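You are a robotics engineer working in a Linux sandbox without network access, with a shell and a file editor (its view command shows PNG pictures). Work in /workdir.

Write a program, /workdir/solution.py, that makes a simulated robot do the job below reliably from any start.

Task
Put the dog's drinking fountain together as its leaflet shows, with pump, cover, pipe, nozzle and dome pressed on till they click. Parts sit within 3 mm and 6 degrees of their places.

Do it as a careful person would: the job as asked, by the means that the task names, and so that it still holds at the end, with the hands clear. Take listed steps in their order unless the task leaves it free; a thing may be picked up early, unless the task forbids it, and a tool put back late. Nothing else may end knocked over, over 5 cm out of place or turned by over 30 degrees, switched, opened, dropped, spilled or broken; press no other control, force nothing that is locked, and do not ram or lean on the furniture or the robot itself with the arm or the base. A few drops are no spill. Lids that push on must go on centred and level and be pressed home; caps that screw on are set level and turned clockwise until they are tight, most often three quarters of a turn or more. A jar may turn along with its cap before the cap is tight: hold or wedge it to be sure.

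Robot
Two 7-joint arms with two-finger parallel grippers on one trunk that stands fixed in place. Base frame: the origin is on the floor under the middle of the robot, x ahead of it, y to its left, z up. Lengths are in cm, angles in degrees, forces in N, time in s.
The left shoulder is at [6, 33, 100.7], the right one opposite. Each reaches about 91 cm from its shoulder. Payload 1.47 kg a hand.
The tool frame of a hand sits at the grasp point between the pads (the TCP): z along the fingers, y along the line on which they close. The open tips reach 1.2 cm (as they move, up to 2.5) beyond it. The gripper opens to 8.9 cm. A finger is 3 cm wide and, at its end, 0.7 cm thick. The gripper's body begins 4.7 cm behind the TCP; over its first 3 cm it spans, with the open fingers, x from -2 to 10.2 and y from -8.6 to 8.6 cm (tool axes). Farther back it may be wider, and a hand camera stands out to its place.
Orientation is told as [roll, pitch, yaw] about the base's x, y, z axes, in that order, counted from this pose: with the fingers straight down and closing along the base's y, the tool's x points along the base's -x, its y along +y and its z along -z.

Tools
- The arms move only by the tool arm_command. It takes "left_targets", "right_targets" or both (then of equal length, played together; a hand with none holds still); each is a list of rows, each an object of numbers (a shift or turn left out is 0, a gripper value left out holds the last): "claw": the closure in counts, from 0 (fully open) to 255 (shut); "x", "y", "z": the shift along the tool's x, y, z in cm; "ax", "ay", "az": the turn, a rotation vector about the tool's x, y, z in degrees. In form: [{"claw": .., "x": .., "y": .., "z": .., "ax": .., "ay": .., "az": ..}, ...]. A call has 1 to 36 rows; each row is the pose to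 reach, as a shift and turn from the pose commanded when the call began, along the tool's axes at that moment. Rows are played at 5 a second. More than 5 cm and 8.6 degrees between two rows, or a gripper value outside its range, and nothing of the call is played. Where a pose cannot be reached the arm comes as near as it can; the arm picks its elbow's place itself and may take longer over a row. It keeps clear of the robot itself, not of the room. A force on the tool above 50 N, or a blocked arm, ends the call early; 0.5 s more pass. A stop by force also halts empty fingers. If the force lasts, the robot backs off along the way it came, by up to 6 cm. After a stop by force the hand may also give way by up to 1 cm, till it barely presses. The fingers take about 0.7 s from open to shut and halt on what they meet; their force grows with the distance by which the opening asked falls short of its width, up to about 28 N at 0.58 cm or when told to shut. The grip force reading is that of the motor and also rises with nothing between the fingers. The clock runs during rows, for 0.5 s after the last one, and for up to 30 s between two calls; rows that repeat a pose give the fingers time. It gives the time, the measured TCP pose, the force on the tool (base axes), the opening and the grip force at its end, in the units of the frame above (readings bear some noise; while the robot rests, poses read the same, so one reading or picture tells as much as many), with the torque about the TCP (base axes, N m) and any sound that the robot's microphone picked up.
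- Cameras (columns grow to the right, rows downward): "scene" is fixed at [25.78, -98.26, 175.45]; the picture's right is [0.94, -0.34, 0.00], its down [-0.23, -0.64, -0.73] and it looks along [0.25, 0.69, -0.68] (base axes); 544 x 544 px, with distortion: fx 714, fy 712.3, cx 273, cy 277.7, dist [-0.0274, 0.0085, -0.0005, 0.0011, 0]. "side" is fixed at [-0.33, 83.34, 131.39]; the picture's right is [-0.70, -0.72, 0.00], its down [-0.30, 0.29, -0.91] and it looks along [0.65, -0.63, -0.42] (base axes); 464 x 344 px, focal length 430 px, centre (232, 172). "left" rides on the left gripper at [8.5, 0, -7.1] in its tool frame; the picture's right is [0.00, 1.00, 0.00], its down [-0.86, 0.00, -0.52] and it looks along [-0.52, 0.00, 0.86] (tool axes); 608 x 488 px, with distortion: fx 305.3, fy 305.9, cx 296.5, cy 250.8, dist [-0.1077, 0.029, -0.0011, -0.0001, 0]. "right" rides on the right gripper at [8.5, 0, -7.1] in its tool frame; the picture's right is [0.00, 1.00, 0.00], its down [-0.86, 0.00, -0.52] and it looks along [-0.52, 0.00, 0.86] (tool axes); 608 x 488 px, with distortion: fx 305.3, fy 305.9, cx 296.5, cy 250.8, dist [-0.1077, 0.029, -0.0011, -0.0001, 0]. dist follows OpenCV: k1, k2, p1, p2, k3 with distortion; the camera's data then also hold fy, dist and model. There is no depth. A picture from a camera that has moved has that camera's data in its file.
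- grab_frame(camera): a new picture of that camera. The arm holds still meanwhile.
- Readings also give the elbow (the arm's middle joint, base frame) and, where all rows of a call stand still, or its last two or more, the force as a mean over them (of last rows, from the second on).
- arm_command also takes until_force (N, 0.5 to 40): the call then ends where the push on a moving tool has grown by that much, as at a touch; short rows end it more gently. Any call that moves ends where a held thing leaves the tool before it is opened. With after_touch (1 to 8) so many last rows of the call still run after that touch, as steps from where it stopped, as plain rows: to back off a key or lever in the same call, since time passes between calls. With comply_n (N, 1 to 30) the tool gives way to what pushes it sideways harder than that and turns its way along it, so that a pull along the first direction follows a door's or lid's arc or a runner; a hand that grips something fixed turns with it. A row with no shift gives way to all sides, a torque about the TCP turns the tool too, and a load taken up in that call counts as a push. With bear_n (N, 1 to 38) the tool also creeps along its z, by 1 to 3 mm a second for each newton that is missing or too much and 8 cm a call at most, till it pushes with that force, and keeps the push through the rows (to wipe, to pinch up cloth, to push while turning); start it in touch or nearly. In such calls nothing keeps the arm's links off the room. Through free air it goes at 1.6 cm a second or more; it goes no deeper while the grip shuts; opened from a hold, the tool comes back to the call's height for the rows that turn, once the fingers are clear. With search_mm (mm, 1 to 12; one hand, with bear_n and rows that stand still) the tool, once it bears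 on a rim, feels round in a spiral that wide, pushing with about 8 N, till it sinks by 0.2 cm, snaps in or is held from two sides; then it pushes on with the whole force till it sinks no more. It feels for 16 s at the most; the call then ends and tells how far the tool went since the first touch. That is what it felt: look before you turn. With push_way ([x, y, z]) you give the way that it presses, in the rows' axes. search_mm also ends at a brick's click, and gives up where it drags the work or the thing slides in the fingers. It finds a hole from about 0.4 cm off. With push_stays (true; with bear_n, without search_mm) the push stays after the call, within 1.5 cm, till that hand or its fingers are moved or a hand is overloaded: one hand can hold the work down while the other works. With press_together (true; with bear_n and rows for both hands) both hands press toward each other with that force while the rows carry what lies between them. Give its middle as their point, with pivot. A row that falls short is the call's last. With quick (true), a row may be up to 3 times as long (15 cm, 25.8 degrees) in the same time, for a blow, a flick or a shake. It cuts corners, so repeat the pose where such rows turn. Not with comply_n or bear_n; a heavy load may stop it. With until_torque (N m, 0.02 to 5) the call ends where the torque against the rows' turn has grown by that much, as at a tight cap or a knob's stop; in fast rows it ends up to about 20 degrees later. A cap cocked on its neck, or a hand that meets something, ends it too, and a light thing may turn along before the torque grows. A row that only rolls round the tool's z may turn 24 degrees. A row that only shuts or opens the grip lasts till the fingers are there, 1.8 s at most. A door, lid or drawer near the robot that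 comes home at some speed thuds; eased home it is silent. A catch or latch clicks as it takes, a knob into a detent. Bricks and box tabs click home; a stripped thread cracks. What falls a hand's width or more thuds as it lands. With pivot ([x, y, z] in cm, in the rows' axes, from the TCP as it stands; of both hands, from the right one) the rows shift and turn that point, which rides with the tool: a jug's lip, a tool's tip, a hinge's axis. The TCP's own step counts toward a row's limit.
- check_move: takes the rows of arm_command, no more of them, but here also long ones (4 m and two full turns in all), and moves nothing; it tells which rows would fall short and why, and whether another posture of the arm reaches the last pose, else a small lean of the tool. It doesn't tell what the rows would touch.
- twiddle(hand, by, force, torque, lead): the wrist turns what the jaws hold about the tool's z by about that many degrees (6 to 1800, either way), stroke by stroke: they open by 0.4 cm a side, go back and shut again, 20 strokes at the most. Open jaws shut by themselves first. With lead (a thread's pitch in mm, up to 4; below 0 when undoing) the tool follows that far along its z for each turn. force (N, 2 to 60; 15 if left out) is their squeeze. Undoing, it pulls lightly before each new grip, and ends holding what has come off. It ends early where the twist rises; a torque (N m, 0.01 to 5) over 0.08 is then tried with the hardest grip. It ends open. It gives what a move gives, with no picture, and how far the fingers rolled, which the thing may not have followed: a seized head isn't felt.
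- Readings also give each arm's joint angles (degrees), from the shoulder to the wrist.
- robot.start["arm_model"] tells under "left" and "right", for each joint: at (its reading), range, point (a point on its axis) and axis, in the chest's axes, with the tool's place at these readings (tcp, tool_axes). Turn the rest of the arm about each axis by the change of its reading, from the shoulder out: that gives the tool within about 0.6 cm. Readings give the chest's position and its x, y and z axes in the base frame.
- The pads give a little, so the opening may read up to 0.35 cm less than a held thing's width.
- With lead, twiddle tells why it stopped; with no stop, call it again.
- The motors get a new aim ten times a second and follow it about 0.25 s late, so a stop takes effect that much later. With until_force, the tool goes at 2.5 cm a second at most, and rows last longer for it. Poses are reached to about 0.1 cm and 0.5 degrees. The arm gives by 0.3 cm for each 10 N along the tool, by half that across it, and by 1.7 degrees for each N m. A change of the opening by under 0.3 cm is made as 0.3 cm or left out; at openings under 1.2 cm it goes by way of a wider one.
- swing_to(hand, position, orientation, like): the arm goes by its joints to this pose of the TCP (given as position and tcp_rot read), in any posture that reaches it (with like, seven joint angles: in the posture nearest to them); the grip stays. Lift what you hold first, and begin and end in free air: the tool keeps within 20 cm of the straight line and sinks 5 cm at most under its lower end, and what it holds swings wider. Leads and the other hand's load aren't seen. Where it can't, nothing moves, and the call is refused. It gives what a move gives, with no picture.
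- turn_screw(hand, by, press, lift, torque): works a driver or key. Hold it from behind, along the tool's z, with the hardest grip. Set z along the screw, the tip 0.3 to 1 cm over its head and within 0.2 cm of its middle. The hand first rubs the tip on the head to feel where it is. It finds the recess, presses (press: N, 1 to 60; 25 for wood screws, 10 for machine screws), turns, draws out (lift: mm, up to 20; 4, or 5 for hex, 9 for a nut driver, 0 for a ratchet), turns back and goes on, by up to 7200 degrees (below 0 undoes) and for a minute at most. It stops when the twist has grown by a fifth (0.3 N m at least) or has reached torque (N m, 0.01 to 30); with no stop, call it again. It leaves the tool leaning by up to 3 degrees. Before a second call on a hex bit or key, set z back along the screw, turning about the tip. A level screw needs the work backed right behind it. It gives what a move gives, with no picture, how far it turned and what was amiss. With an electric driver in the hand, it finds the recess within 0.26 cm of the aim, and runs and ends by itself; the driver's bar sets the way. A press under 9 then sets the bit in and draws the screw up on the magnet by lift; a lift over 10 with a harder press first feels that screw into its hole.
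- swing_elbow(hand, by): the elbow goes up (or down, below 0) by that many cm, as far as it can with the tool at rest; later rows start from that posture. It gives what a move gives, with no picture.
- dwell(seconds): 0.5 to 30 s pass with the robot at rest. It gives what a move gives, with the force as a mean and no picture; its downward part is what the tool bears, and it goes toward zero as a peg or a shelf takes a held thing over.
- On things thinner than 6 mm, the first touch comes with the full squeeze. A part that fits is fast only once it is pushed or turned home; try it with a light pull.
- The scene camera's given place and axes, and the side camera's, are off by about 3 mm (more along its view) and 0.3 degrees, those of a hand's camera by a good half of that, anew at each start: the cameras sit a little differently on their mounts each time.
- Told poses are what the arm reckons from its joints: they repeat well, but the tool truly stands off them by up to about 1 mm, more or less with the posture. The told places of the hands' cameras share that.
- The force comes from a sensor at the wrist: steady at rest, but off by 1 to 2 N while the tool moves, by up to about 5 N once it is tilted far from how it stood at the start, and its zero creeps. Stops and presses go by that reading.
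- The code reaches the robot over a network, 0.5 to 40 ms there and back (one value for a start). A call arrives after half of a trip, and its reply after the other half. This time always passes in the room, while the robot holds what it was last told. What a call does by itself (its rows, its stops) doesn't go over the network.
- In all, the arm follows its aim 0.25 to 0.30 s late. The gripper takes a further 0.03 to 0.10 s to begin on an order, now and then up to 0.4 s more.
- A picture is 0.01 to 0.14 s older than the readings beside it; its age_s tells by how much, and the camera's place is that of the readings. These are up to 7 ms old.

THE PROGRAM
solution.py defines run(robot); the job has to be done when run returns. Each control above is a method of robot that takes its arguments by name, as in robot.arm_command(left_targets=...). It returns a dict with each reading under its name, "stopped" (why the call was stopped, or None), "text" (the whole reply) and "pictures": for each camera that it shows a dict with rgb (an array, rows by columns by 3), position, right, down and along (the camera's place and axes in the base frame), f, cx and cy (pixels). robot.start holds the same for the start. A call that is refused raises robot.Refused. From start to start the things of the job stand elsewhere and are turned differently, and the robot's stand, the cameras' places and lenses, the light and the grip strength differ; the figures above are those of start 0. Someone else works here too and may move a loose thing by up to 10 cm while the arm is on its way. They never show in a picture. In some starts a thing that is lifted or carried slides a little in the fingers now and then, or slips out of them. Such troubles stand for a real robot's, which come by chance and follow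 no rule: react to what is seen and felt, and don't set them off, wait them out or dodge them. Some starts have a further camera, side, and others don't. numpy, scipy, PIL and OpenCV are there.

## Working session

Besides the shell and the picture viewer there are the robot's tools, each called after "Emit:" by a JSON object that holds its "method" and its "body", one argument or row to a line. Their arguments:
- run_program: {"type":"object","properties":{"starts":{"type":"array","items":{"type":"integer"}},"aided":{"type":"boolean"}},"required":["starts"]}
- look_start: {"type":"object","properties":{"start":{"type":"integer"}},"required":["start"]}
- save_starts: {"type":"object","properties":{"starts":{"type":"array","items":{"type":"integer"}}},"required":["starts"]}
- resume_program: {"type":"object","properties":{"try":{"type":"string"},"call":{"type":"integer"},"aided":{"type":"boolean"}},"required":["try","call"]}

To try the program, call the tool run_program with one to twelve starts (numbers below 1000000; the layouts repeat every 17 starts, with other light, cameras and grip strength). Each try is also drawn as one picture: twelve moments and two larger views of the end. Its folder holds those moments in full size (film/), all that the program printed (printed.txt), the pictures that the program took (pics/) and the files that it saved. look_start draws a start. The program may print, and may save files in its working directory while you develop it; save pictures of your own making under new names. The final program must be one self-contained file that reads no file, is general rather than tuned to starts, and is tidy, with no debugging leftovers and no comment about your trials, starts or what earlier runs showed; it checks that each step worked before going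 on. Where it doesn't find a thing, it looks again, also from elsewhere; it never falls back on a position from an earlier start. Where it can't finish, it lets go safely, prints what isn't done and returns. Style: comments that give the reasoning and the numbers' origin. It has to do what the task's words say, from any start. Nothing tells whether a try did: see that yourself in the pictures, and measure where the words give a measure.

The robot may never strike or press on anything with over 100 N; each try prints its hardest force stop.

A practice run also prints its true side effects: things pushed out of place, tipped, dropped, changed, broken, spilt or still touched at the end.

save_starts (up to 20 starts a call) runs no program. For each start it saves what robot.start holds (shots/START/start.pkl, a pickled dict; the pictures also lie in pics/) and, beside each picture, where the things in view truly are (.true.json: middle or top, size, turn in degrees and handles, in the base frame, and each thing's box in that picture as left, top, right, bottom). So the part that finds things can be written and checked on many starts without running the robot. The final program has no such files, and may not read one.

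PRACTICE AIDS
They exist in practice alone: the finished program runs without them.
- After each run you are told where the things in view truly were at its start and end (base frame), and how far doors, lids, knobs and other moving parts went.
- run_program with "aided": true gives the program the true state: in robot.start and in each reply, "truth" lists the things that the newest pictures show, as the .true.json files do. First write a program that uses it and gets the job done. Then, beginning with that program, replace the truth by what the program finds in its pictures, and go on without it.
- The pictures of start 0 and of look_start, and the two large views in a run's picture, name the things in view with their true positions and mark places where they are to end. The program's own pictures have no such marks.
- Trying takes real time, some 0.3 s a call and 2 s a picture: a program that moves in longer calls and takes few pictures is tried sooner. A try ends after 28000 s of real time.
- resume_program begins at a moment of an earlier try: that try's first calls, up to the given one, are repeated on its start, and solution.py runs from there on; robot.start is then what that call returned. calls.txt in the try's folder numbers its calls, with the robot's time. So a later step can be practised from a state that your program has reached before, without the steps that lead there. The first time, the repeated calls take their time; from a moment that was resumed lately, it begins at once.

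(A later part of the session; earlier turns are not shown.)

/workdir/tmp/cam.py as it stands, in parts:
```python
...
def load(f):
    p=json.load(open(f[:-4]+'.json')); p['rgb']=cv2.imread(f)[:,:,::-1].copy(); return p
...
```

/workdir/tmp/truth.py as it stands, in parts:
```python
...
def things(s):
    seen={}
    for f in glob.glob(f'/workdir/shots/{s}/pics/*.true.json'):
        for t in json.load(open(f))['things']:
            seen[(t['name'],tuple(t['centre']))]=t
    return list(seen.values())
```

View /workdir/tmp/a.png

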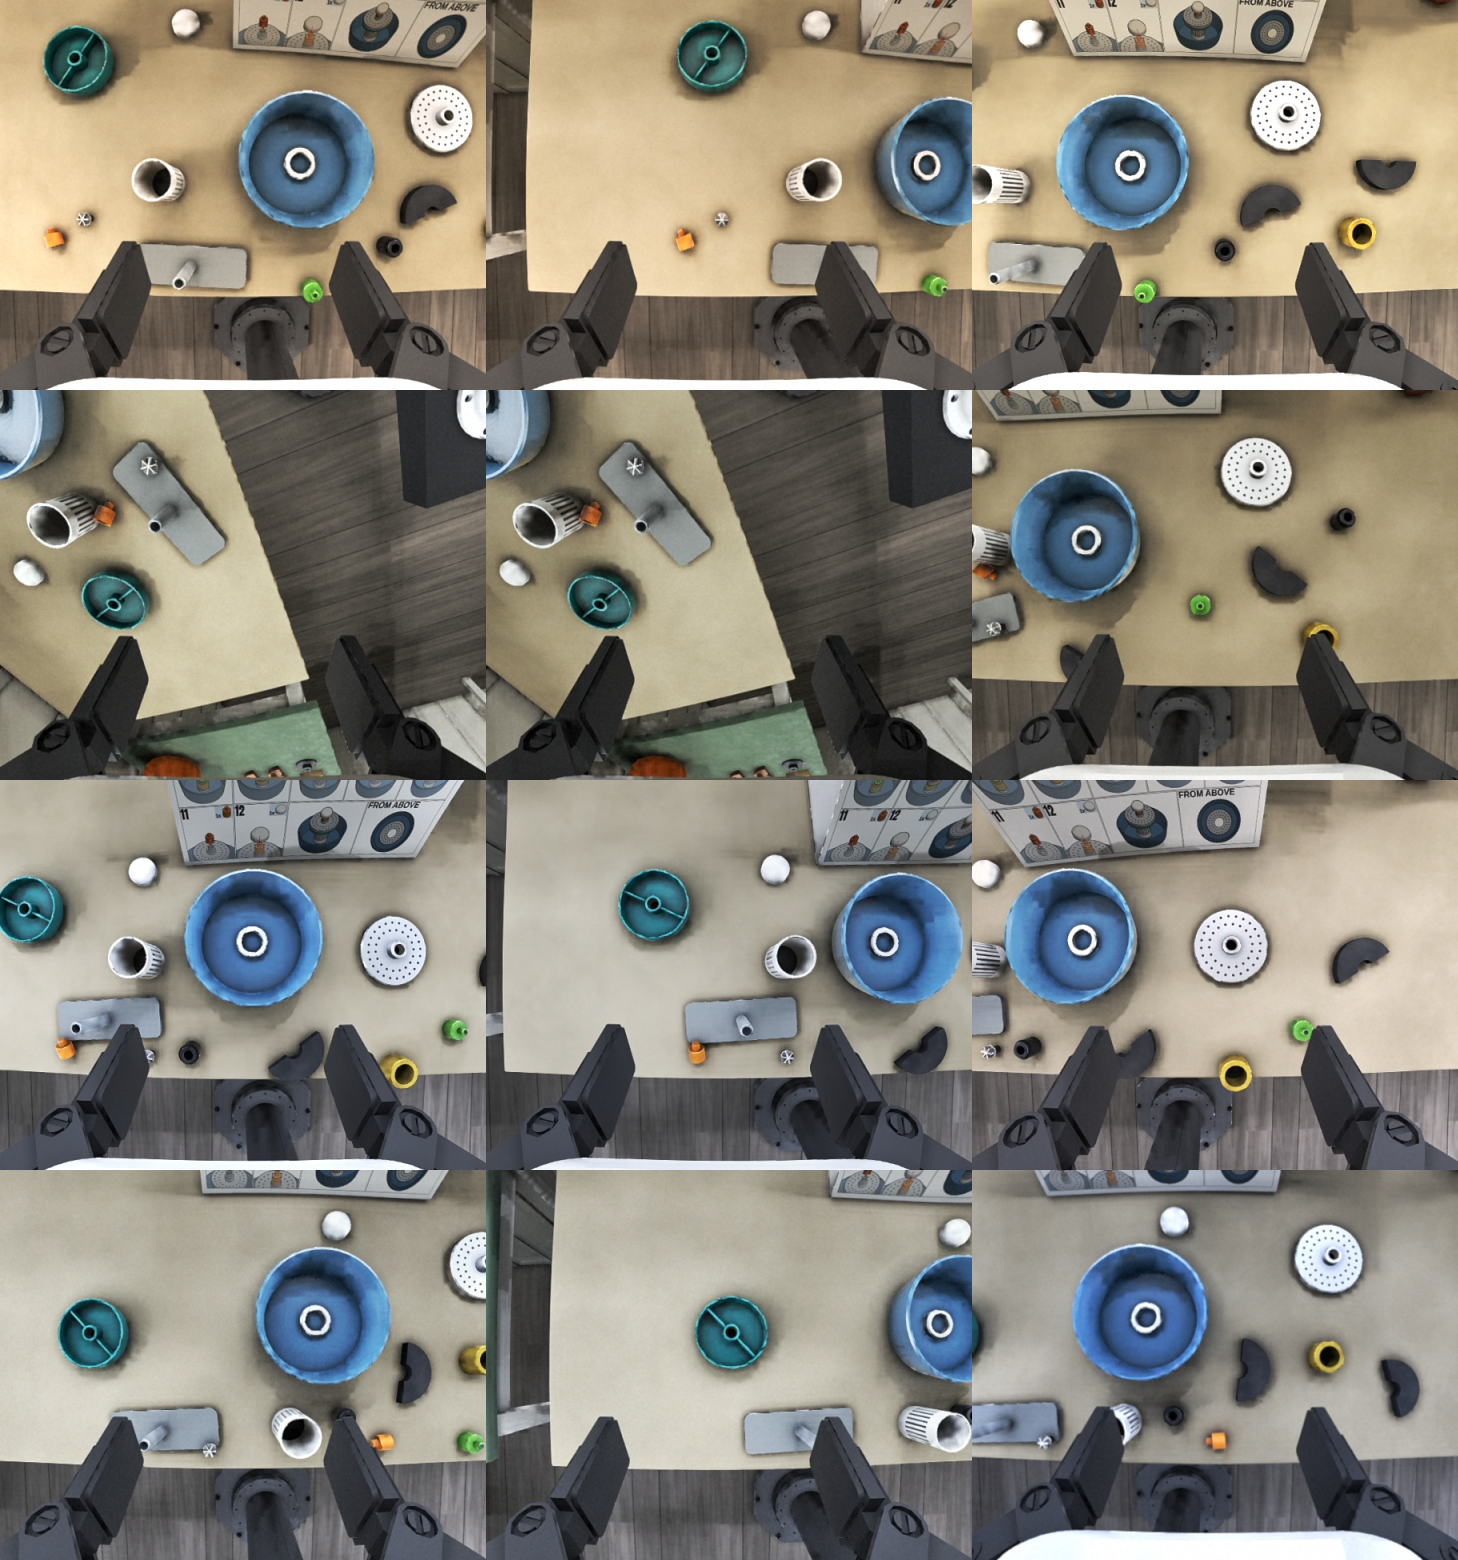

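```bash
cd /workdir; ls; cat tmp/lib0.py; cat tmp/cam.py tmp/kin.py tmp/truth.py tmp/mont.py tmp/show.sh
```

```text
pics
runs
shots
solution.py
start0
tmp
import numpy as np, time
from scipy.spatial.transform import Rotation as Rot
R0=np.diag([-1.,1,-1])
def rot(r=0,p=0,y=0): return Rot.from_euler('xyz',[r,p,y],degrees=True).as_matrix()@R0
CAM=np.array([8.5,0,-7.1]); ALONG=np.array([-.519,0,.855])
SH={'left':np.array([6,33,100.7]),'right':np.array([6,-33,100.7])}
def Rz(a): return Rot.from_euler('z',a,degrees=True).as_matrix()
def Ry(a): return Rot.from_euler('y',a,degrees=True).as_matrix()
def pose(az,tilt,roll=0):
    "fingers lean toward azimuth az by tilt; roll 0: camera on the far (upper) side"
    return Rz(az)@Ry(-tilt)@Rz(180+roll)@R0
def azim(h,p): return np.degrees(np.arctan2(p[1]-SH[h][1],p[0]-SH[h][0]))
class Bot:
    def __init__(s,robot):
        s.r=robot; s.last=robot.start; s.truth={}
        s.note(robot.start)
    def note(s,o):
        if 'left_position' in o: s.last=o
        for t in o.get('truth') or []:
            if t['name']=='charcoal filter':
                k=min((k for k in ('f1','f2')),key=lambda k: np.linalg.norm(np.array(s.truth[k]['centre'])-t['centre']) if k in s.truth else 4)
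                s.truth[k]=t
            else: s.truth[t['name']]=t
        return o
    def P(s,h): return np.array(s.last[h+'_position'],float)
    def R(s,h): return rot(*s.last[h+'_tcp_rot'])
    def rows(s,h,poses):
        out=[];P,Rr=s.P(h),s.R(h)
        for p,R in poses:
            d=Rr.T@(p-P); a=Rot.from_matrix(Rr.T@R).as_rotvec(degrees=True)
            out.append(dict(zip(('x','y','z','ax','ay','az'),map(float,[*d,*a]))))
        return out
    def say(s,h,w=''):
        o=s.last
        print(h,w,'at',o[h+'_position'],o[h+'_tcp_rot'],'F',o[h+'_ft_force'],'T',o[h+'_ft_torque'],'w',o[h+'_gripper_width'],o[h+'_grip_force'],'q',o[h+'_joint angles'],'t',o['t'],o['stopped'],[ (k,v) for k,v in o.items() if k not in('stopped','text','t','truth','pictures') and not k.startswith(('left','right','chest'))])
    def move(s,h,p,R=None,step=3.,claw=None,**kw):
        p=np.array(p,float); P,Rr=s.P(h),s.R(h); R=Rr if R is None else R
        rv=Rot.from_matrix(R@Rr.T).as_rotvec()
        n=int(max(1,np.ceil(np.linalg.norm(p-P)/step),np.ceil(np.degrees(np.linalg.norm(rv))/8)))
        poses=[(P+(p-P)*k/n,Rot.from_rotvec(rv*k/n).as_matrix()@Rr) for k in range(1,n+1)]
        while poses:
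            c,poses=poses[:36],poses[36:]
            rows=s.rows(h,c)
            if claw is not None:
                for r in rows: r['claw']=claw
            o=s.note(s.r.arm_command(**{h+'_targets':rows},**kw))
            if o['stopped']: break
        s.say(h,'-> %s'%p.round(2))
        return o
    def grip(s,h,c):
        o=s.note(s.r.arm_command(**{h+'_targets':[{'claw':c}]})); s.say(h,'grip %s'%c); return o
    def flip(s,h):
        "camera to the far side"
        p=s.P(h); a=azim(h,p)
        s.move(h,p,pose(0,0,-90 if h=='left' else 90))
        s.move(h,p,pose(a,0))
    def pic(s,c): return s.note(s.r.grab_frame(camera=c))
    def look(s,h,target,dist,R):
        p=np.array(target)-R@ALONG*dist-R@CAM
        s.move(h,p,R); return s.pic(h)
def claw(w): return float(np.clip((8.93-w)/.0352,0,255))
def tip(w): return float(np.interp(w,[0,.8,1.9,3.7,5.4,7.2,8.9],[2.4,2.47,2.5,2.43,2.18,1.79,1.2]))
def low(w,t):
    t=np.radians(t); return (tip(w)-.5)*np.cos(t)+1.05*abs(np.sin(t))+.5
def short(b,h,w=''):
    o=b.last; print('  ',w,'z',o[h+'_position'],'F',o[h+'_ft_force'],'w',o[h+'_gripper_width'],(o['stopped'] or '')[:150],[ (k,v) for k,v in o.items() if k not in('stopped','text','t','truth','pictures') and not k.startswith(('left','right','chest'))])
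def nudge(b,h,d,**kw):
    d=b.R(h).T@np.array(d,float)
    return b.note(b.r.arm_command(**{h+'_targets':[dict(x=d[0],y=d[1],z=d[2])]},**kw))
def press(b,h,fmax,off=0,n=14,dz=.45):
    P=b.P(h); a=np.radians(azim(h,P)); rad=np.array([np.cos(a),np.sin(a),0]); tot=np.zeros(3)
    f0=np.array(b.last[h+'_ft_force'])
    for k in range(n):
        f=np.array(b.last[h+'_ft_force'])-f0
        d=np.array([f[0]*.02,f[1]*.02,-dz])-rad*.45*dz
        o=nudge(b,h,d); tot+=d; short(b,h,'foot=%.2f rot %s T %s'%(b.P(h)[2]-off,o[h+'_tcp_rot'],o[h+'_ft_torque']))
        if o['stopped'] or o.get('heard') or o[h+'_ft_force'][2]>fmax: break
    print('tot',tot)
    o=nudge(b,h,-tot*.9); short(b,h,'back')
def pickup(b,h,n,w,z,tilt,a=None,cl=255):
    t=b.truth[n]; c=np.array(t['centre']); c[2]=t['foot_top_z'][0]+z+low(w,tilt); a=azim(h,c) if a is None else a
    R=pose(a,tilt)
    b.move(h,[c[0],c[1],92],R,claw=claw(w+1.5))
    b.move(h,c+[0,0,4]); b.pic(h)
    b.move(h,c,step=1)
    b.grip(h,cl); b.pic(h); print(b.truth[n])
    off=b.P(h)-[*t['centre'][:2],t['foot_top_z'][0]]
    b.move(h,[c[0],c[1],92]); b.pic(h); print(b.truth[n])
    return Rz(-a)@off
import numpy as np, cv2, pickle, json
def K(p): return np.array([[p['f'],0,p['cx']],[0,p.get('fy',p['f']),p['cy']],[0,0,1.]])
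def Rm(p): return np.array([p['right'],p['down'],p['along']],float)
def ray(p,uv):
    uv=np.array(uv,float).reshape(-1,1,2)
    n=cv2.undistortPoints(uv,K(p),np.array(p.get('dist',[0]*5),float)).reshape(-1,2)
    return np.c_[n,np.ones(len(n))]@Rm(p)
def hit(p,uv,z):
    d=ray(p,uv); o=np.array(p['position'])
    return o+d*((z-o[2])/d[:,2])[:,None]
def proj(p,X):
    c=(np.array(X,float).reshape(-1,3)-np.array(p['position']))@Rm(p).T
    return cv2.projectPoints(c,np.zeros(3),np.zeros(3),K(p),np.array(p.get('dist',[0]*5),float))[0].reshape(-1,2)
def load(f):
    p=json.load(open(f[:-4]+'.json')); p['rgb']=cv2.imread(f)[:,:,::-1].copy(); return p
def tri(ps,uvs):
    A=np.zeros((3,3));b=np.zeros(3)
    for p,uv in zip(ps,uvs):
        d=ray(p,uv)[0]; d/=np.linalg.norm(d); M=np.eye(3)-np.outer(d,d); A+=M; b+=M@np.array(p['position'])
    return np.linalg.solve(A,b)
import numpy as np,pickle
from scipy.spatial.transform import Rotation as Rot
def fk(m,q):
    R=np.eye(3);t=np.zeros(3)
    for p,a,d in zip(m['point'],m['axis'],np.array(q)-m['at']):
        p=np.array(p);Q=Rot.from_rotvec(np.radians(d)*np.array(a)).as_matrix()
        t=t+R@(p-Q@p);R=R@Q
    return R@m['tcp']+t+[0,0,100.7],R@np.array(m['tool_axes']).T
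import json,glob
def things(s):
    seen={}
    for f in glob.glob(f'/workdir/shots/{s}/pics/*.true.json'):
        for t in json.load(open(f))['things']:
            seen[(t['name'],tuple(t['centre']))]=t
    return list(seen.values())
import sys,cv2,numpy as np
def mont(ims,cols,out):
    h=max(i.shape[0] for i in ims);w=max(i.shape[1] for i in ims)
    ims=[cv2.copyMakeBorder(i,0,h-i.shape[0],0,w-i.shape[1],cv2.BORDER_CONSTANT) for i in ims]
    while len(ims)%cols: ims.append(ims[0]*0)
    cv2.imwrite(out,np.vstack([np.hstack(ims[i:i+cols]) for i in range(0,len(ims),cols)]))
#!/bin/bash
d=$(ls -d /workdir/runs/* | tail -1); echo $d
grep -vE "^(left|right) ->" $d/printed.txt | sed -e 's/stopped in row.*//' -e "s/'size': [^]]*]//" -e "s/, 'box.*//" -e 's/ q \[.*//' | cut -c1-200
```

```bash
cd /workdir; cat solution.py; ls runs; ls runs/010_start5; cat runs/010_start5/printed.txt | head -40; cat runs/010_start5/calls.txt | head -30
```

```text
import numpy as np, time
from scipy.spatial.transform import Rotation as Rot
R0=np.diag([-1.,1,-1])
def rot(r=0,p=0,y=0): return Rot.from_euler('xyz',[r,p,y],degrees=True).as_matrix()@R0
CAM=np.array([8.5,0,-7.1]); ALONG=np.array([-.519,0,.855])
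SH={'left':np.array([6,33,100.7]),'right':np.array([6,-33,100.7])}
def Rz(a): return Rot.from_euler('z',a,degrees=True).as_matrix()
def Ry(a): return Rot.from_euler('y',a,degrees=True).as_matrix()
def pose(az,tilt,roll=0):
    "fingers lean toward azimuth az by tilt; roll 0: camera on the far (upper) side"
    return Rz(az)@Ry(-tilt)@Rz(180+roll)@R0
def azim(h,p): return np.degrees(np.arctan2(p[1]-SH[h][1],p[0]-SH[h][0]))
class Bot:
    def __init__(s,robot):
        s.r=robot; s.last=robot.start; s.truth={}
        s.note(robot.start)
    def note(s,o):
        if 'left_position' in o: s.last=o
        for t in o.get('truth') or []:
            if t['name']=='charcoal filter':
                k=min((k for k in ('f1','f2')),key=lambda k: np.linalg.norm(np.array(s.truth[k]['centre'])-t['centre']) if k in s.truth else 4)
                s.truth[k]=t
            else: s.truth[t['name']]=t
        return o
    def P(s,h): return np.array(s.last[h+'_position'],float)
    def R(s,h): return rot(*s.last[h+'_tcp_rot'])
    def rows(s,h,poses):
        out=[];P,Rr=s.P(h),s.R(h)
        for p,R in poses:
            d=Rr.T@(p-P); a=Rot.from_matrix(Rr.T@R).as_rotvec(degrees=True)
            out.append(dict(zip(('x','y','z','ax','ay','az'),map(float,[*d,*a]))))
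        return out
    def say(s,h,w=''):
        o=s.last
        print(h,w,'at',o[h+'_position'],o[h+'_tcp_rot'],'F',o[h+'_ft_force'],'T',o[h+'_ft_torque'],'w',o[h+'_gripper_width'],o[h+'_grip_force'],'q',o[h+'_joint angles'],'t',o['t'],o['stopped'],[ (k,v) for k,v in o.items() if k not in('stopped','text','t','truth','pictures') and not k.startswith(('left','right','chest'))])
    def move(s,h,p,R=None,step=3.,claw=None,**kw):
        p=np.array(p,float); P,Rr=s.P(h),s.R(h); R=Rr if R is None else R
        rv=Rot.from_matrix(R@Rr.T).as_rotvec()
        n=int(max(1,np.ceil(np.linalg.norm(p-P)/step),np.ceil(np.degrees(np.linalg.norm(rv))/8)))
        poses=[(P+(p-P)*k/n,Rot.from_rotvec(rv*k/n).as_matrix()@Rr) for k in range(1,n+1)]
        while poses:
            c,poses=poses[:36],poses[36:]
            rows=s.rows(h,c)
            if claw is not None:
                for r in rows: r['claw']=claw
            o=s.note(s.r.arm_command(**{h+'_targets':rows},**kw))
            if o['stopped']: break
        s.say(h,'-> %s'%p.round(2))
        return o
    def grip(s,h,c):
        o=s.note(s.r.arm_command(**{h+'_targets':[{'claw':c}]})); s.say(h,'grip %s'%c); return o
    def flip(s,h):
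        "camera to the far side"
        p=s.P(h); a=azim(h,p)
        s.move(h,p,pose(0,0,-90 if h=='left' else 90))
        s.move(h,p,pose(a,0))
    def pic(s,c): return s.note(s.r.grab_frame(camera=c))
    def look(s,h,target,dist,R):
        p=np.array(target)-R@ALONG*dist-R@CAM
        s.move(h,p,R); return s.pic(h)
def claw(w): return float(np.clip((8.93-w)/.0352,0,255))
def tip(w): return float(np.interp(w,[0,.8,1.9,3.7,5.4,7.2,8.9],[2.4,2.47,2.5,2.43,2.18,1.79,1.2]))
def low(w,t):
    t=np.radians(t); return (tip(w)-.5)*np.cos(t)+1.05*abs(np.sin(t))+.5
def short(b,h,w=''):
    o=b.last; print('  ',w,'z',o[h+'_position'],'F',o[h+'_ft_force'],'w',o[h+'_gripper_width'],(o['stopped'] or '')[:150],[ (k,v) for k,v in o.items() if k not in('stopped','text','t','truth','pictures') and not k.startswith(('left','right','chest'))])
def nudge(b,h,d,**kw):
    d=b.R(h).T@np.array(d,float)
    return b.note(b.r.arm_command(**{h+'_targets':[dict(x=d[0],y=d[1],z=d[2])]},**kw))
def press(b,h,fmax,off=0,n=14,dz=.45):
    P=b.P(h); a=np.radians(azim(h,P)); rad=np.array([np.cos(a),np.sin(a),0]); tot=np.zeros(3)
    f0=np.array(b.last[h+'_ft_force'])
    for k in range(n):
        f=np.array(b.last[h+'_ft_force'])-f0
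        d=np.array([f[0]*.02,f[1]*.02,-dz])-rad*.45*dz
        o=nudge(b,h,d); tot+=d; short(b,h,'foot=%.2f rot %s T %s'%(b.P(h)[2]-off,o[h+'_tcp_rot'],o[h+'_ft_torque']))
        if o['stopped'] or o.get('heard') or o[h+'_ft_force'][2]>fmax: break
    print('tot',tot)
    o=nudge(b,h,-tot*.9); short(b,h,'back')
def pickup(b,h,n,w,z,tilt,a=None,cl=255):
    t=b.truth[n]; c=np.array(t['centre']); c[2]=t['foot_top_z'][0]+z+low(w,tilt); a=azim(h,c) if a is None else a
    R=pose(a,tilt)
    b.move(h,[c[0],c[1],92],R,claw=claw(w+1.5))
    b.move(h,c+[0,0,4]); b.pic(h)
    b.move(h,c,step=1)
    b.grip(h,cl); b.pic(h); print(b.truth[n])
    off=b.P(h)-[*t['centre'][:2],t['foot_top_z'][0]]
    b.move(h,[c[0],c[1],92]); b.pic(h); print(b.truth[n])
    return Rz(-a)@off
import pickle
def run(robot):
    b=Bot(robot); b.say=lambda *a:None; out=[]
    def shot(h,tag):
        o=b.pic(h); out.append(dict(tag=tag,hand=h,pic=o['pictures'][h],truth=o['truth'],P=b.P(h),R=b.R(h),w=b.last[h+'_gripper_width']))
    for h in ('left','right'):
        b.move(h,[45,36 if h=='left' else -36,105])
        b.flip(h)
    for h,sg in (('left',1),('right',-1)):
        for y in (12,38):
            R=pose(0,31); b.move(h,np.array([60,y*sg,116])-R@CAM,R); shot(h,'survey')
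        T=b.truth
        names=('nozzle','impeller','fountain basin') if h=='left' else ('pump','f1')
        for n in names:
            if n not in T: continue
            c=np.array(T[n]['centre']); a=azim(h,c); r=np.linalg.norm((c-SH[h])[:2])
            R=pose(a,max(10,(r-68)*2.6)); b.move(h,c-R[:,2]*12,R); shot(h,n)
        b.move(h,[45,36*sg,105],pose(0,0))
    pickle.dump(out,open('shots.pkl','wb'))
002_start0
003_start0
004_start0
005_start0
006_start0
007_start8
008_start8
009_start8
010_start1
010_start10
010_start11
010_start12
010_start13
010_start2
010_start3
010_start4
010_start5
010_start6
010_start7
010_start9
calls.txt
film
film.png
pics
printed.txt
shots.pkl
solution.py
1 2.6 s arm_command
2 5.3 s arm_command
3 6.1 s arm_command
4 8.4 s arm_command
5 11.4 s arm_command
6 14.3 s arm_command
7 15.1 s arm_command
8 15.1 s grab_frame
9 15.8 s arm_command
10 15.8 s grab_frame
11 16.6 s arm_command
12 16.6 s grab_frame
13 17.4 s arm_command
14 17.4 s grab_frame
15 18.1 s arm_command
16 18.1 s grab_frame
17 18.9 s arm_command
18 22.1 s arm_command
19 22.1 s grab_frame
20 25.2 s arm_command
21 25.2 s grab_frame
22 27.6 s arm_command
23 27.6 s grab_frame
24 31.7 s arm_command
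25 31.7 s grab_frame
26 35.4 s arm_command
```

```bash
cd /workdir; cat > tmp/q0.py <<'E'
import pickle,numpy as np,sys
sys.path.insert(0,'tmp')
from truth import things
for s in range(17):
    st=pickle.load(open(f'shots/{s}/start.pkl','rb'))
    print(s,'L',st['left_position'],st['left_tcp_rot'],st['left_joint angles'],'\n   R',st['right_position'],st['right_tcp_rot'],st['right_joint angles'],list(st['pictures']))
st=pickle.load(open(f'shots/0/start.pkl','rb'))
print(st['arm_model'])
print(st['text'])
E
python tmp/q0.py
```

```text
0 L [43.2, 25.19, 103.34] [0.0, 0.0, 0.0] [71.7, -31.4, -47.8, 124.2, -23.2, 79.0, -146.9] 
   R [36.53, -14.11, 109.95] [0.0, 0.0, -0.1] [58.2, -24.6, -20.3, 117.3, -8.3, 86.0, -139.8] ['scene', 'right', 'left', 'side']
1 L [44.03, 14.22, 101.2] [0.0, 0.0, -0.1] [40.1, -10.5, -12.8, 120.4, -2.5, 69.8, -151.7] 
   R [41.62, -20.21, 103.5] [0.0, -0.1, -0.1] [79.8, -32.0, -47.7, 124.2, -23.5, 79.5, -138.5] ['scene', 'right', 'left', 'side']
2 L [39.49, 24.1, 105.02] [0.0, 0.0, 0.1] [35.8, -27.2, -16.7, 127.9, -7.7, 78.5, -157.5] 
   R [37.32, -11.8, 108.31] [0.0, 0.0, 0.0] [61.1, -21.2, -21.9, 117.2, -7.8, 82.6, -138.4] ['scene', 'right', 'left', 'side']
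3 L [36.73, 13.63, 108.59] [0.1, -0.1, -0.2] [61.2, -24.6, -22.7, 119.2, -9.4, 83.8, -138.7] 
   R [45.09, -23.13, 100.74] [0.0, 0.0, -0.1] [91.6, -37.9, -61.6, 122.9, -33.3, 79.3, -137.1] ['scene', 'right', 'left', 'side']
4 L [38.48, 25.59, 108.51] [0.1, -0.1, -0.1] [82.5, -47.6, -43.9, 121.8, -31.2, 95.6, -133.9] 
   R [45.12, -10.45, 105.15] [0.0, 0.0, 0.2] [31.0, -5.5, -1.0, 109.1, -0.1, 76.3, -150.2] ['scene', 'right', 'left', 'side']
5 L [32.38, 63.16, 104.22] [0.0, -0.1, -0.1] [-57.0, -15.4, 7.1, 120.4, 2.1, 74.9, 129.2] 
   R [37.22, -12.32, 107.85] [0.0, 0.0, -0.2] [61.2, -22.2, -22.4, 118.7, -8.3, 82.0, -138.3] ['scene', 'right', 'left', 'side']
6 L [37.48, 11.39, 108.29] [0.0, 0.0, 0.0] [60.6, -20.4, -21.4, 116.7, -7.4, 82.4, -138.5] 
   R [43.2, -16.68, 101.61] [0.0, -0.2, -0.1] [82.6, -23.4, -50.6, 122.7, -18.8, 73.4, -140.0] ['scene', 'right', 'left', 'side']
7 L [57.3, 30.83, 101.4] [0.0, 0.0, 0.0] [114.9, -47.7, -83.4, 97.4, -47.2, 89.9, -145.1] 
   R [43.87, -14.55, 99.37] [0.1, 0.0, 0.0] [83.5, -17.3, -52.2, 123.0, -14.6, 68.5, -141.9] ['scene', 'right', 'left', 'side']
8 L [40.24, 22.9, 108.59] [0.0, 0.0, 0.0] [42.4, -25.4, -20.1, 120.2, -8.5, 83.9, -155.1] 
   R [44.62, -11.99, 100.03] [0.0, 0.1, 0.1] [38.0, -6.8, -9.0, 118.8, -1.1, 68.0, -150.6] ['scene', 'right', 'left', 'side']
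9 L [43.83, 15.01, 102.99] [0.0, 0.0, -0.1] [40.1, -11.9, -13.3, 118.8, -2.9, 72.8, -152.1] 
   R [42.14, -19.11, 106.2] [0.0, 0.0, -0.1] [81.8, -29.6, -47.6, 118.6, -21.6, 82.9, -139.0] ['scene', 'right', 'left', 'side']
10 L [45.25, 9.7, 105.02] [0.0, 0.0, 0.0] [27.7, -4.5, 2.9, 108.3, 0.2, 76.2, -149.5] 
   R [49.16, -23.24, 99.65] [0.0, 0.0, 0.0] [74.8, -12.1, -57.8, 118.6, -11.0, 68.3, -158.3] ['scene', 'right', 'left', 'side']
11 L [42.87, 17.42, 100.02] [-0.1, 0.0, 0.0] [38.8, -15.0, -14.5, 126.5, -4.0, 68.0, -153.7] 
   R [42.36, -18.66, 106.09] [0.0, -0.1, -0.1] [82.4, -28.7, -48.1, 118.1, -21.1, 82.4, -139.0] ['scene', 'right', 'left', 'side']
12 L [35.31, 60.31, 110.26] [0.0, 0.0, 0.0] [-52.7, -14.9, 8.2, 110.0, 2.1, 84.7, 135.0] 
   R [43.29, -16.39, 100.19] [0.0, 0.0, 0.0] [83.0, -22.3, -51.7, 124.1, -18.3, 71.0, -140.4] ['scene', 'right', 'left', 'side']
13 L [46.08, 4.19, 101.74] [0.0, 0.1, 0.0] [25.1, 3.1, 10.9, 105.0, -0.6, 72.0, -143.9] 
   R [38.73, -25.26, 110.28] [0.3, -0.1, 0.1] [75.5, -41.3, -40.6, 118.8, -25.3, 94.1, -139.6] ['scene', 'right', 'left', 'side']
14 L [43.87, 24.52, 104.33] [0.0, 0.0, -0.1] [70.5, -28.2, -46.8, 121.6, -20.6, 79.3, -148.7] 
   R [43.63, -15.49, 105.5] [0.0, -0.1, -0.1] [86.1, -22.0, -51.3, 115.1, -17.4, 79.5, -139.7] ['scene', 'right', 'left', 'side']
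15 L [42.13, 19.15, 108.52] [0.0, 0.0, 0.0] [38.2, -18.4, -14.3, 115.6, -4.5, 82.3, -154.8] 
   R [37.57, -10.93, 106.88] [-0.2, 0.2, 0.0] [48.1, -18.4, -11.0, 118.4, -3.5, 79.9, -141.7] ['scene', 'right', 'left', 'side']
16 L [41.1, 21.26, 107.04] [0.0, 0.0, 0.0] [84.3, -36.8, -47.9, 119.4, -26.4, 87.5, -136.0] 
   R [45.45, -8.84, 99.51] [0.0, 0.0, -0.1] [25.8, -2.3, 5.6, 114.8, 0.2, 67.5, -148.6] ['scene', 'right', 'left', 'side']
{'left': {'at': [71.71, -31.43, -47.82, 124.21, -23.19, 79.01, -146.91], 'range': [[-175.0, 175.0], [-116.0, 118.0], [-175.0, 175.0], [-3.0, 181.0], [-175.0, 175.0], [-95.0, 178.0], [-175.0, 175.0]], 'point': [[6.0, 33.0, 0.0], [6.0, 33.0, 0.0], [1.2, 47.51, 25.0], [5.84, 45.87, 26.84], [36.82, 29.34, 27.32], [36.82, 29.34, 27.32], [43.19, 25.19, 17.62]], 'axis': [[0.0, 0.0, -1.0], [0.9495, 0.3139, 0.0], [0.1637, -0.4952, -0.8532], [0.4391, 0.8111, -0.3865], [-0.8226, 0.5359, 0.1901], [0.5459, 0.8379, 0.0001], [-0.0005, 0.0001, 1.0]], 'slides': [False, False, False, False, False, False, False], 'tcp': [43.19, 25.18, 2.64], 'tool_axes': [[-1.0, -0.0001, -0.0005], [-0.0001, 1.0, -0.0001], [0.0005, -0.0001, -1.0]]}, 'right': {'at': [58.17, -24.57, -20.3, 117.29, -8.34, 85.99, -139.81], 'range': [[-175.0, 175.0], [-116.0, 118.0], [-175.0, 175.0], [-3.0, 181.0], [-175.0, 175.0], [-95.0, 178.0], [-175.0, 175.0]], 'point': [[6.0, -33.0, 0.0], [6.0, -33.0, 0.0], [-0.42, -43.35, 26.65], [3.48, -40.51, 28.69], [30.73, -18.98, 33.93], [30.73, -18.98, 33.93], [36.54, -14.08, 24.23]], 'axis': [[0.0, 0.0, 1.0], [-0.8496, 0.5274, 0.0], [-0.2193, -0.3532, 0.9095], [-0.6304, 0.7628, 0.1443], [0.7623, 0.6433, -0.0705], [-0.645, 0.7642, -0.0004], [-0.0001, -0.0006, -1.0]], 'slides': [False, False, False, False, False, False, False], 'tcp': [36.54, -14.09, 9.25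], 'tool_axes': [[-1.0, 0.0005, 0.0001], [0.0005, 1.0, -0.0006], [-0.0001, -0.0006, -1.0]]}}
t: 0.0
left_position: [43.2, 25.19, 103.34]
left_tcp_rot: [0.0, 0.0, 0.0]
left_ft_force: [0.0, 0.0, 0.0]
left_ft_torque: [0.0, 0.0, 0.0]
left_gripper_width: 8.88
left_grip_force: 0.1
left_joint angles: [71.7, -31.4, -47.8, 124.2, -23.2, 79.0, -146.9]
left_elbow: [5.9, 45.9, 127.49]
right_position: [36.53, -14.11, 109.95]
right_tcp_rot: [0.0, 0.0, -0.1]
right_ft_force: [0.0, 0.0, 0.0]
right_ft_torque: [0.0, 0.0, 0.0]
right_gripper_width: 8.88
right_grip_force: 0.1
right_joint angles: [58.2, -24.6, -20.3, 117.3, -8.3, 86.0, -139.8]
right_elbow: [3.49, -40.49, 129.39]
chest position: [-0.02, -0.01, 100.7]
chest axes: [[1.0, -0.0004, 0.0], [0.0004, 1.0, 0.0], [0.0, 0.0, 1.0]]
```

```bash
cd /workdir; cat > tmp/q1.py <<'E'
import pickle,numpy as np,sys
sys.path.insert(0,'tmp')
from truth import things
for s in range(17):
    T=things(s)
    print(s,'; '.join('%s %.0f,%.0f'%(t['name'].split()[-1][:5],t['centre'][0],t['centre'][1]) for t in sorted(T,key=lambda t:t['name'])))
for t in things(0): print({k:v for k,v in t.items() if k!='box'})
E
python tmp/q1.py
```

```text
0 filte 61,-38; filte 51,-35; holde 74,51; sleev 73,-30; basin 76,12; impel 63,35; nozzl 61,6; stand 52,36; pump 51,-6; cover 55,-14; pipe 52,36; tower 54,18; dome 74,37; plate 76,-16
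1 filte 57,-16; filte 73,-42; holde 67,24; sleev 52,-35; basin 71,4; impel 78,25; nozzl 62,35; stand 54,24; pump 70,-33; cover 60,-30; pipe 54,24; tower 54,6; dome 81,43; plate 87,-23
2 filte 61,-14; filte 59,-38; holde 68,47; sleev 51,-21; basin 71,6; impel 54,6; nozzl 62,27; stand 49,30; pump 80,-30; cover 48,-4; pipe 49,30; tower 84,29; dome 62,34; plate 76,-14
3 filte 60,-22; filte 64,-44; holde 84,40; sleev 54,-37; basin 66,2; impel 57,38; nozzl 54,44; stand 49,20; pump 52,-14; cover 44,-1; pipe 49,20; tower 63,24; dome 91,21; plate 75,-25
4 filte 53,-24; filte 50,-35; holde 75,45; sleev 64,-8; basin 67,7; impel 58,21; nozzl 80,32; stand 50,34; pump 49,-11; cover 50,20; pipe 50,34; tower 71,25; dome 83,24; plate 77,-20
5 filte 45,10; filte 62,-23; holde 71,42; sleev 52,-31; basin 68,9; impel 53,26; nozzl 63,28; pump 72,-35; cover 58,-11; pipe 54,32; tower 68,27; dome 84,32; plate 81,-20
6 filte 47,-4; filte 53,-38; holde 78,40; sleev 61,-25; basin 67,1; impel 56,40; nozzl 82,14; stand 49,25; pump 52,-24; cover 64,-40; pipe 49,25; tower 61,25; dome 74,27; plate 76,-24
7 filte 46,1; filte 64,-37; holde 73,49; sleev 45,-16; basin 67,10; impel 47,27; nozzl 49,42; stand 53,35; pump 48,20; cover 52,-28; pipe 53,35; tower 64,28; dome 80,29; plate 66,-16
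8 filte 50,-10; filte 48,-28; holde 67,44; sleev 62,-46; basin 66,-2; impel 69,25; nozzl 48,2; stand 52,25; pump 56,-28; cover 79,-18; pipe 52,25; tower 52,47; dome 73,18; plate 75,-33
9 filte 70,-25; filte 69,-48; holde 76,18; sleev 54,-36; basin 69,-2; impel 56,42; nozzl 75,34; stand 55,25; pump 55,-21; cover 58,-27; pipe 55,25; tower 67,36; dome 50,8; plate 87,-38
10 filte 48,-24; filte 59,-42; holde 76,32; sleev 65,-29; basin 65,2; impel 49,44; nozzl 52,36; stand 53,29; pump 59,-17; cover 50,-39; pipe 53,29; tower 70,18; dome 83,14; plate 79,-18
11 filte 64,-9; filte 74,-33; holde 71,52; sleev 62,-26; basin 76,13; impel 55,49; nozzl 51,21; stand 55,36; pump 66,-18; cover 57,-15; pipe 55,36; tower 76,32; dome 49,9; plate 78,-8
12 filte 51,-22; filte 78,-47; holde 74,19; sleev 59,-32; basin 71,-4; impel 50,30; nozzl 66,40; pump 51,13; cover 66,-20; pipe 60,20; tower 73,36; dome 52,40; plate 85,-34
13 filte 59,-20; filte 57,-47; holde 66,36; sleev 62,-32; basin 68,-1; impel 47,16; nozzl 48,-13; stand 50,25; pump 52,-6; cover 47,-31; pipe 50,25; tower 51,3; dome 86,-6; plate 79,-33
14 filte 81,11; filte 62,-35; holde 59,49; sleev 50,-35; basin 64,5; impel 74,28; nozzl 74,32; stand 52,29; pump 48,-8; cover 51,-26; pipe 52,29; tower 66,23; dome 83,36; plate 74,-19
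15 filte 54,-21; filte 64,-33; holde 68,35; sleev 48,-34; basin 65,8; impel 83,20; nozzl 58,32; stand 51,33; pump 50,14; cover 59,-12; pipe 51,33; tower 63,24; dome 76,24; plate 73,-13
16 filte 54,-3; filte 57,-30; holde 68,58; sleev 53,-19; basin 65,17; impel 72,35; nozzl 51,30; stand 52,45; pump 81,7; cover 48,-11; pipe 52,45; tower 50,21; dome 82,29; plate 70,-11
{'name': 'fountain basin', 'centre': [76.1, 12.1, 77.1], 'size': [20.8, 20.5, 6.3], 'yaw': 78.0, 'tilt': 0, 'foot_top_z': [74.0, 80.3]}
{'name': 'impeller', 'centre': [63.3, 34.9, 75.3], 'size': [2.2, 2.2, 2.5], 'yaw': -136.0, 'tilt': 0, 'foot_top_z': [74.0, 76.5]}
{'name': 'foam sleeve', 'centre': [72.9, -30.5, 75.7], 'size': [5.2, 5.2, 3.4], 'yaw': -67.0, 'tilt': 0, 'foot_top_z': [74.0, 77.4]}
{'name': 'slotted tower', 'centre': [53.6, 17.7, 78.0], 'size': [6.0, 6.0, 8.0], 'yaw': -70.0, 'tilt': 0, 'foot_top_z': [74.0, 82.0]}
{'name': 'filter holder', 'centre': [74.3, 50.6, 75.5], 'size': [11.6, 11.6, 3.0], 'yaw': 152.0, 'tilt': 0, 'foot_top_z': [74.0, 77.0]}
{'name': 'charcoal filter', 'centre': [60.8, -37.5, 74.9], 'size': [10.7, 5.1, 1.7], 'yaw': 88.0, 'tilt': 0, 'foot_top_z': [74.0, 75.7]}
{'name': 'charcoal filter', 'centre': [50.6, -34.6, 74.9], 'size': [10.7, 5.1, 1.7], 'yaw': -17.0, 'tilt': 0, 'foot_top_z': [74.0, 75.7]}
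{'name': 'steel drinking plate', 'centre': [75.8, -16.2, 75.2], 'size': [12.4, 12.4, 2.4], 'yaw': -45.0, 'tilt': 0, 'foot_top_z': [74.0, 76.4]}
{'name': 'pump', 'centre': [50.7, -5.6, 75.6], 'size': [3.4, 3.4, 3.2], 'yaw': 8.0, 'tilt': 0, 'foot_top_z': [74.0, 77.2]}
{'name': 'pump cover', 'centre': [55.3, -14.5, 75.6], 'size': [3.4, 3.4, 3.2], 'yaw': -63.0, 'tilt': 0, 'foot_top_z': [74.0, 77.2]}
{'name': 'riser pipe', 'centre': [52.1, 35.9, 79.1], 'size': [1.8, 1.8, 8.6], 'yaw': -72.0, 'tilt': 0, 'foot_top_z': [74.8, 83.4]}
{'name': 'nozzle', 'centre': [60.8, 5.7, 75.3], 'size': [2.6, 2.6, 3.2], 'yaw': -100.0, 'tilt': 90, 'foot_top_z': [74.0, 76.6]}
{'name': 'splash dome', 'centre': [73.8, 37.0, 75.0], 'size': [4.8, 4.8, 2.1], 'yaw': 61.0, 'tilt': 0, 'foot_top_z': [74.0, 76.1]}
{'name': 'peg stand', 'centre': [52.1, 35.9, 75.9], 'size': [19.0, 7.0, 3.8], 'yaw': -72.0, 'tilt': 0, 'foot_top_z': [74.0, 77.8]}
```

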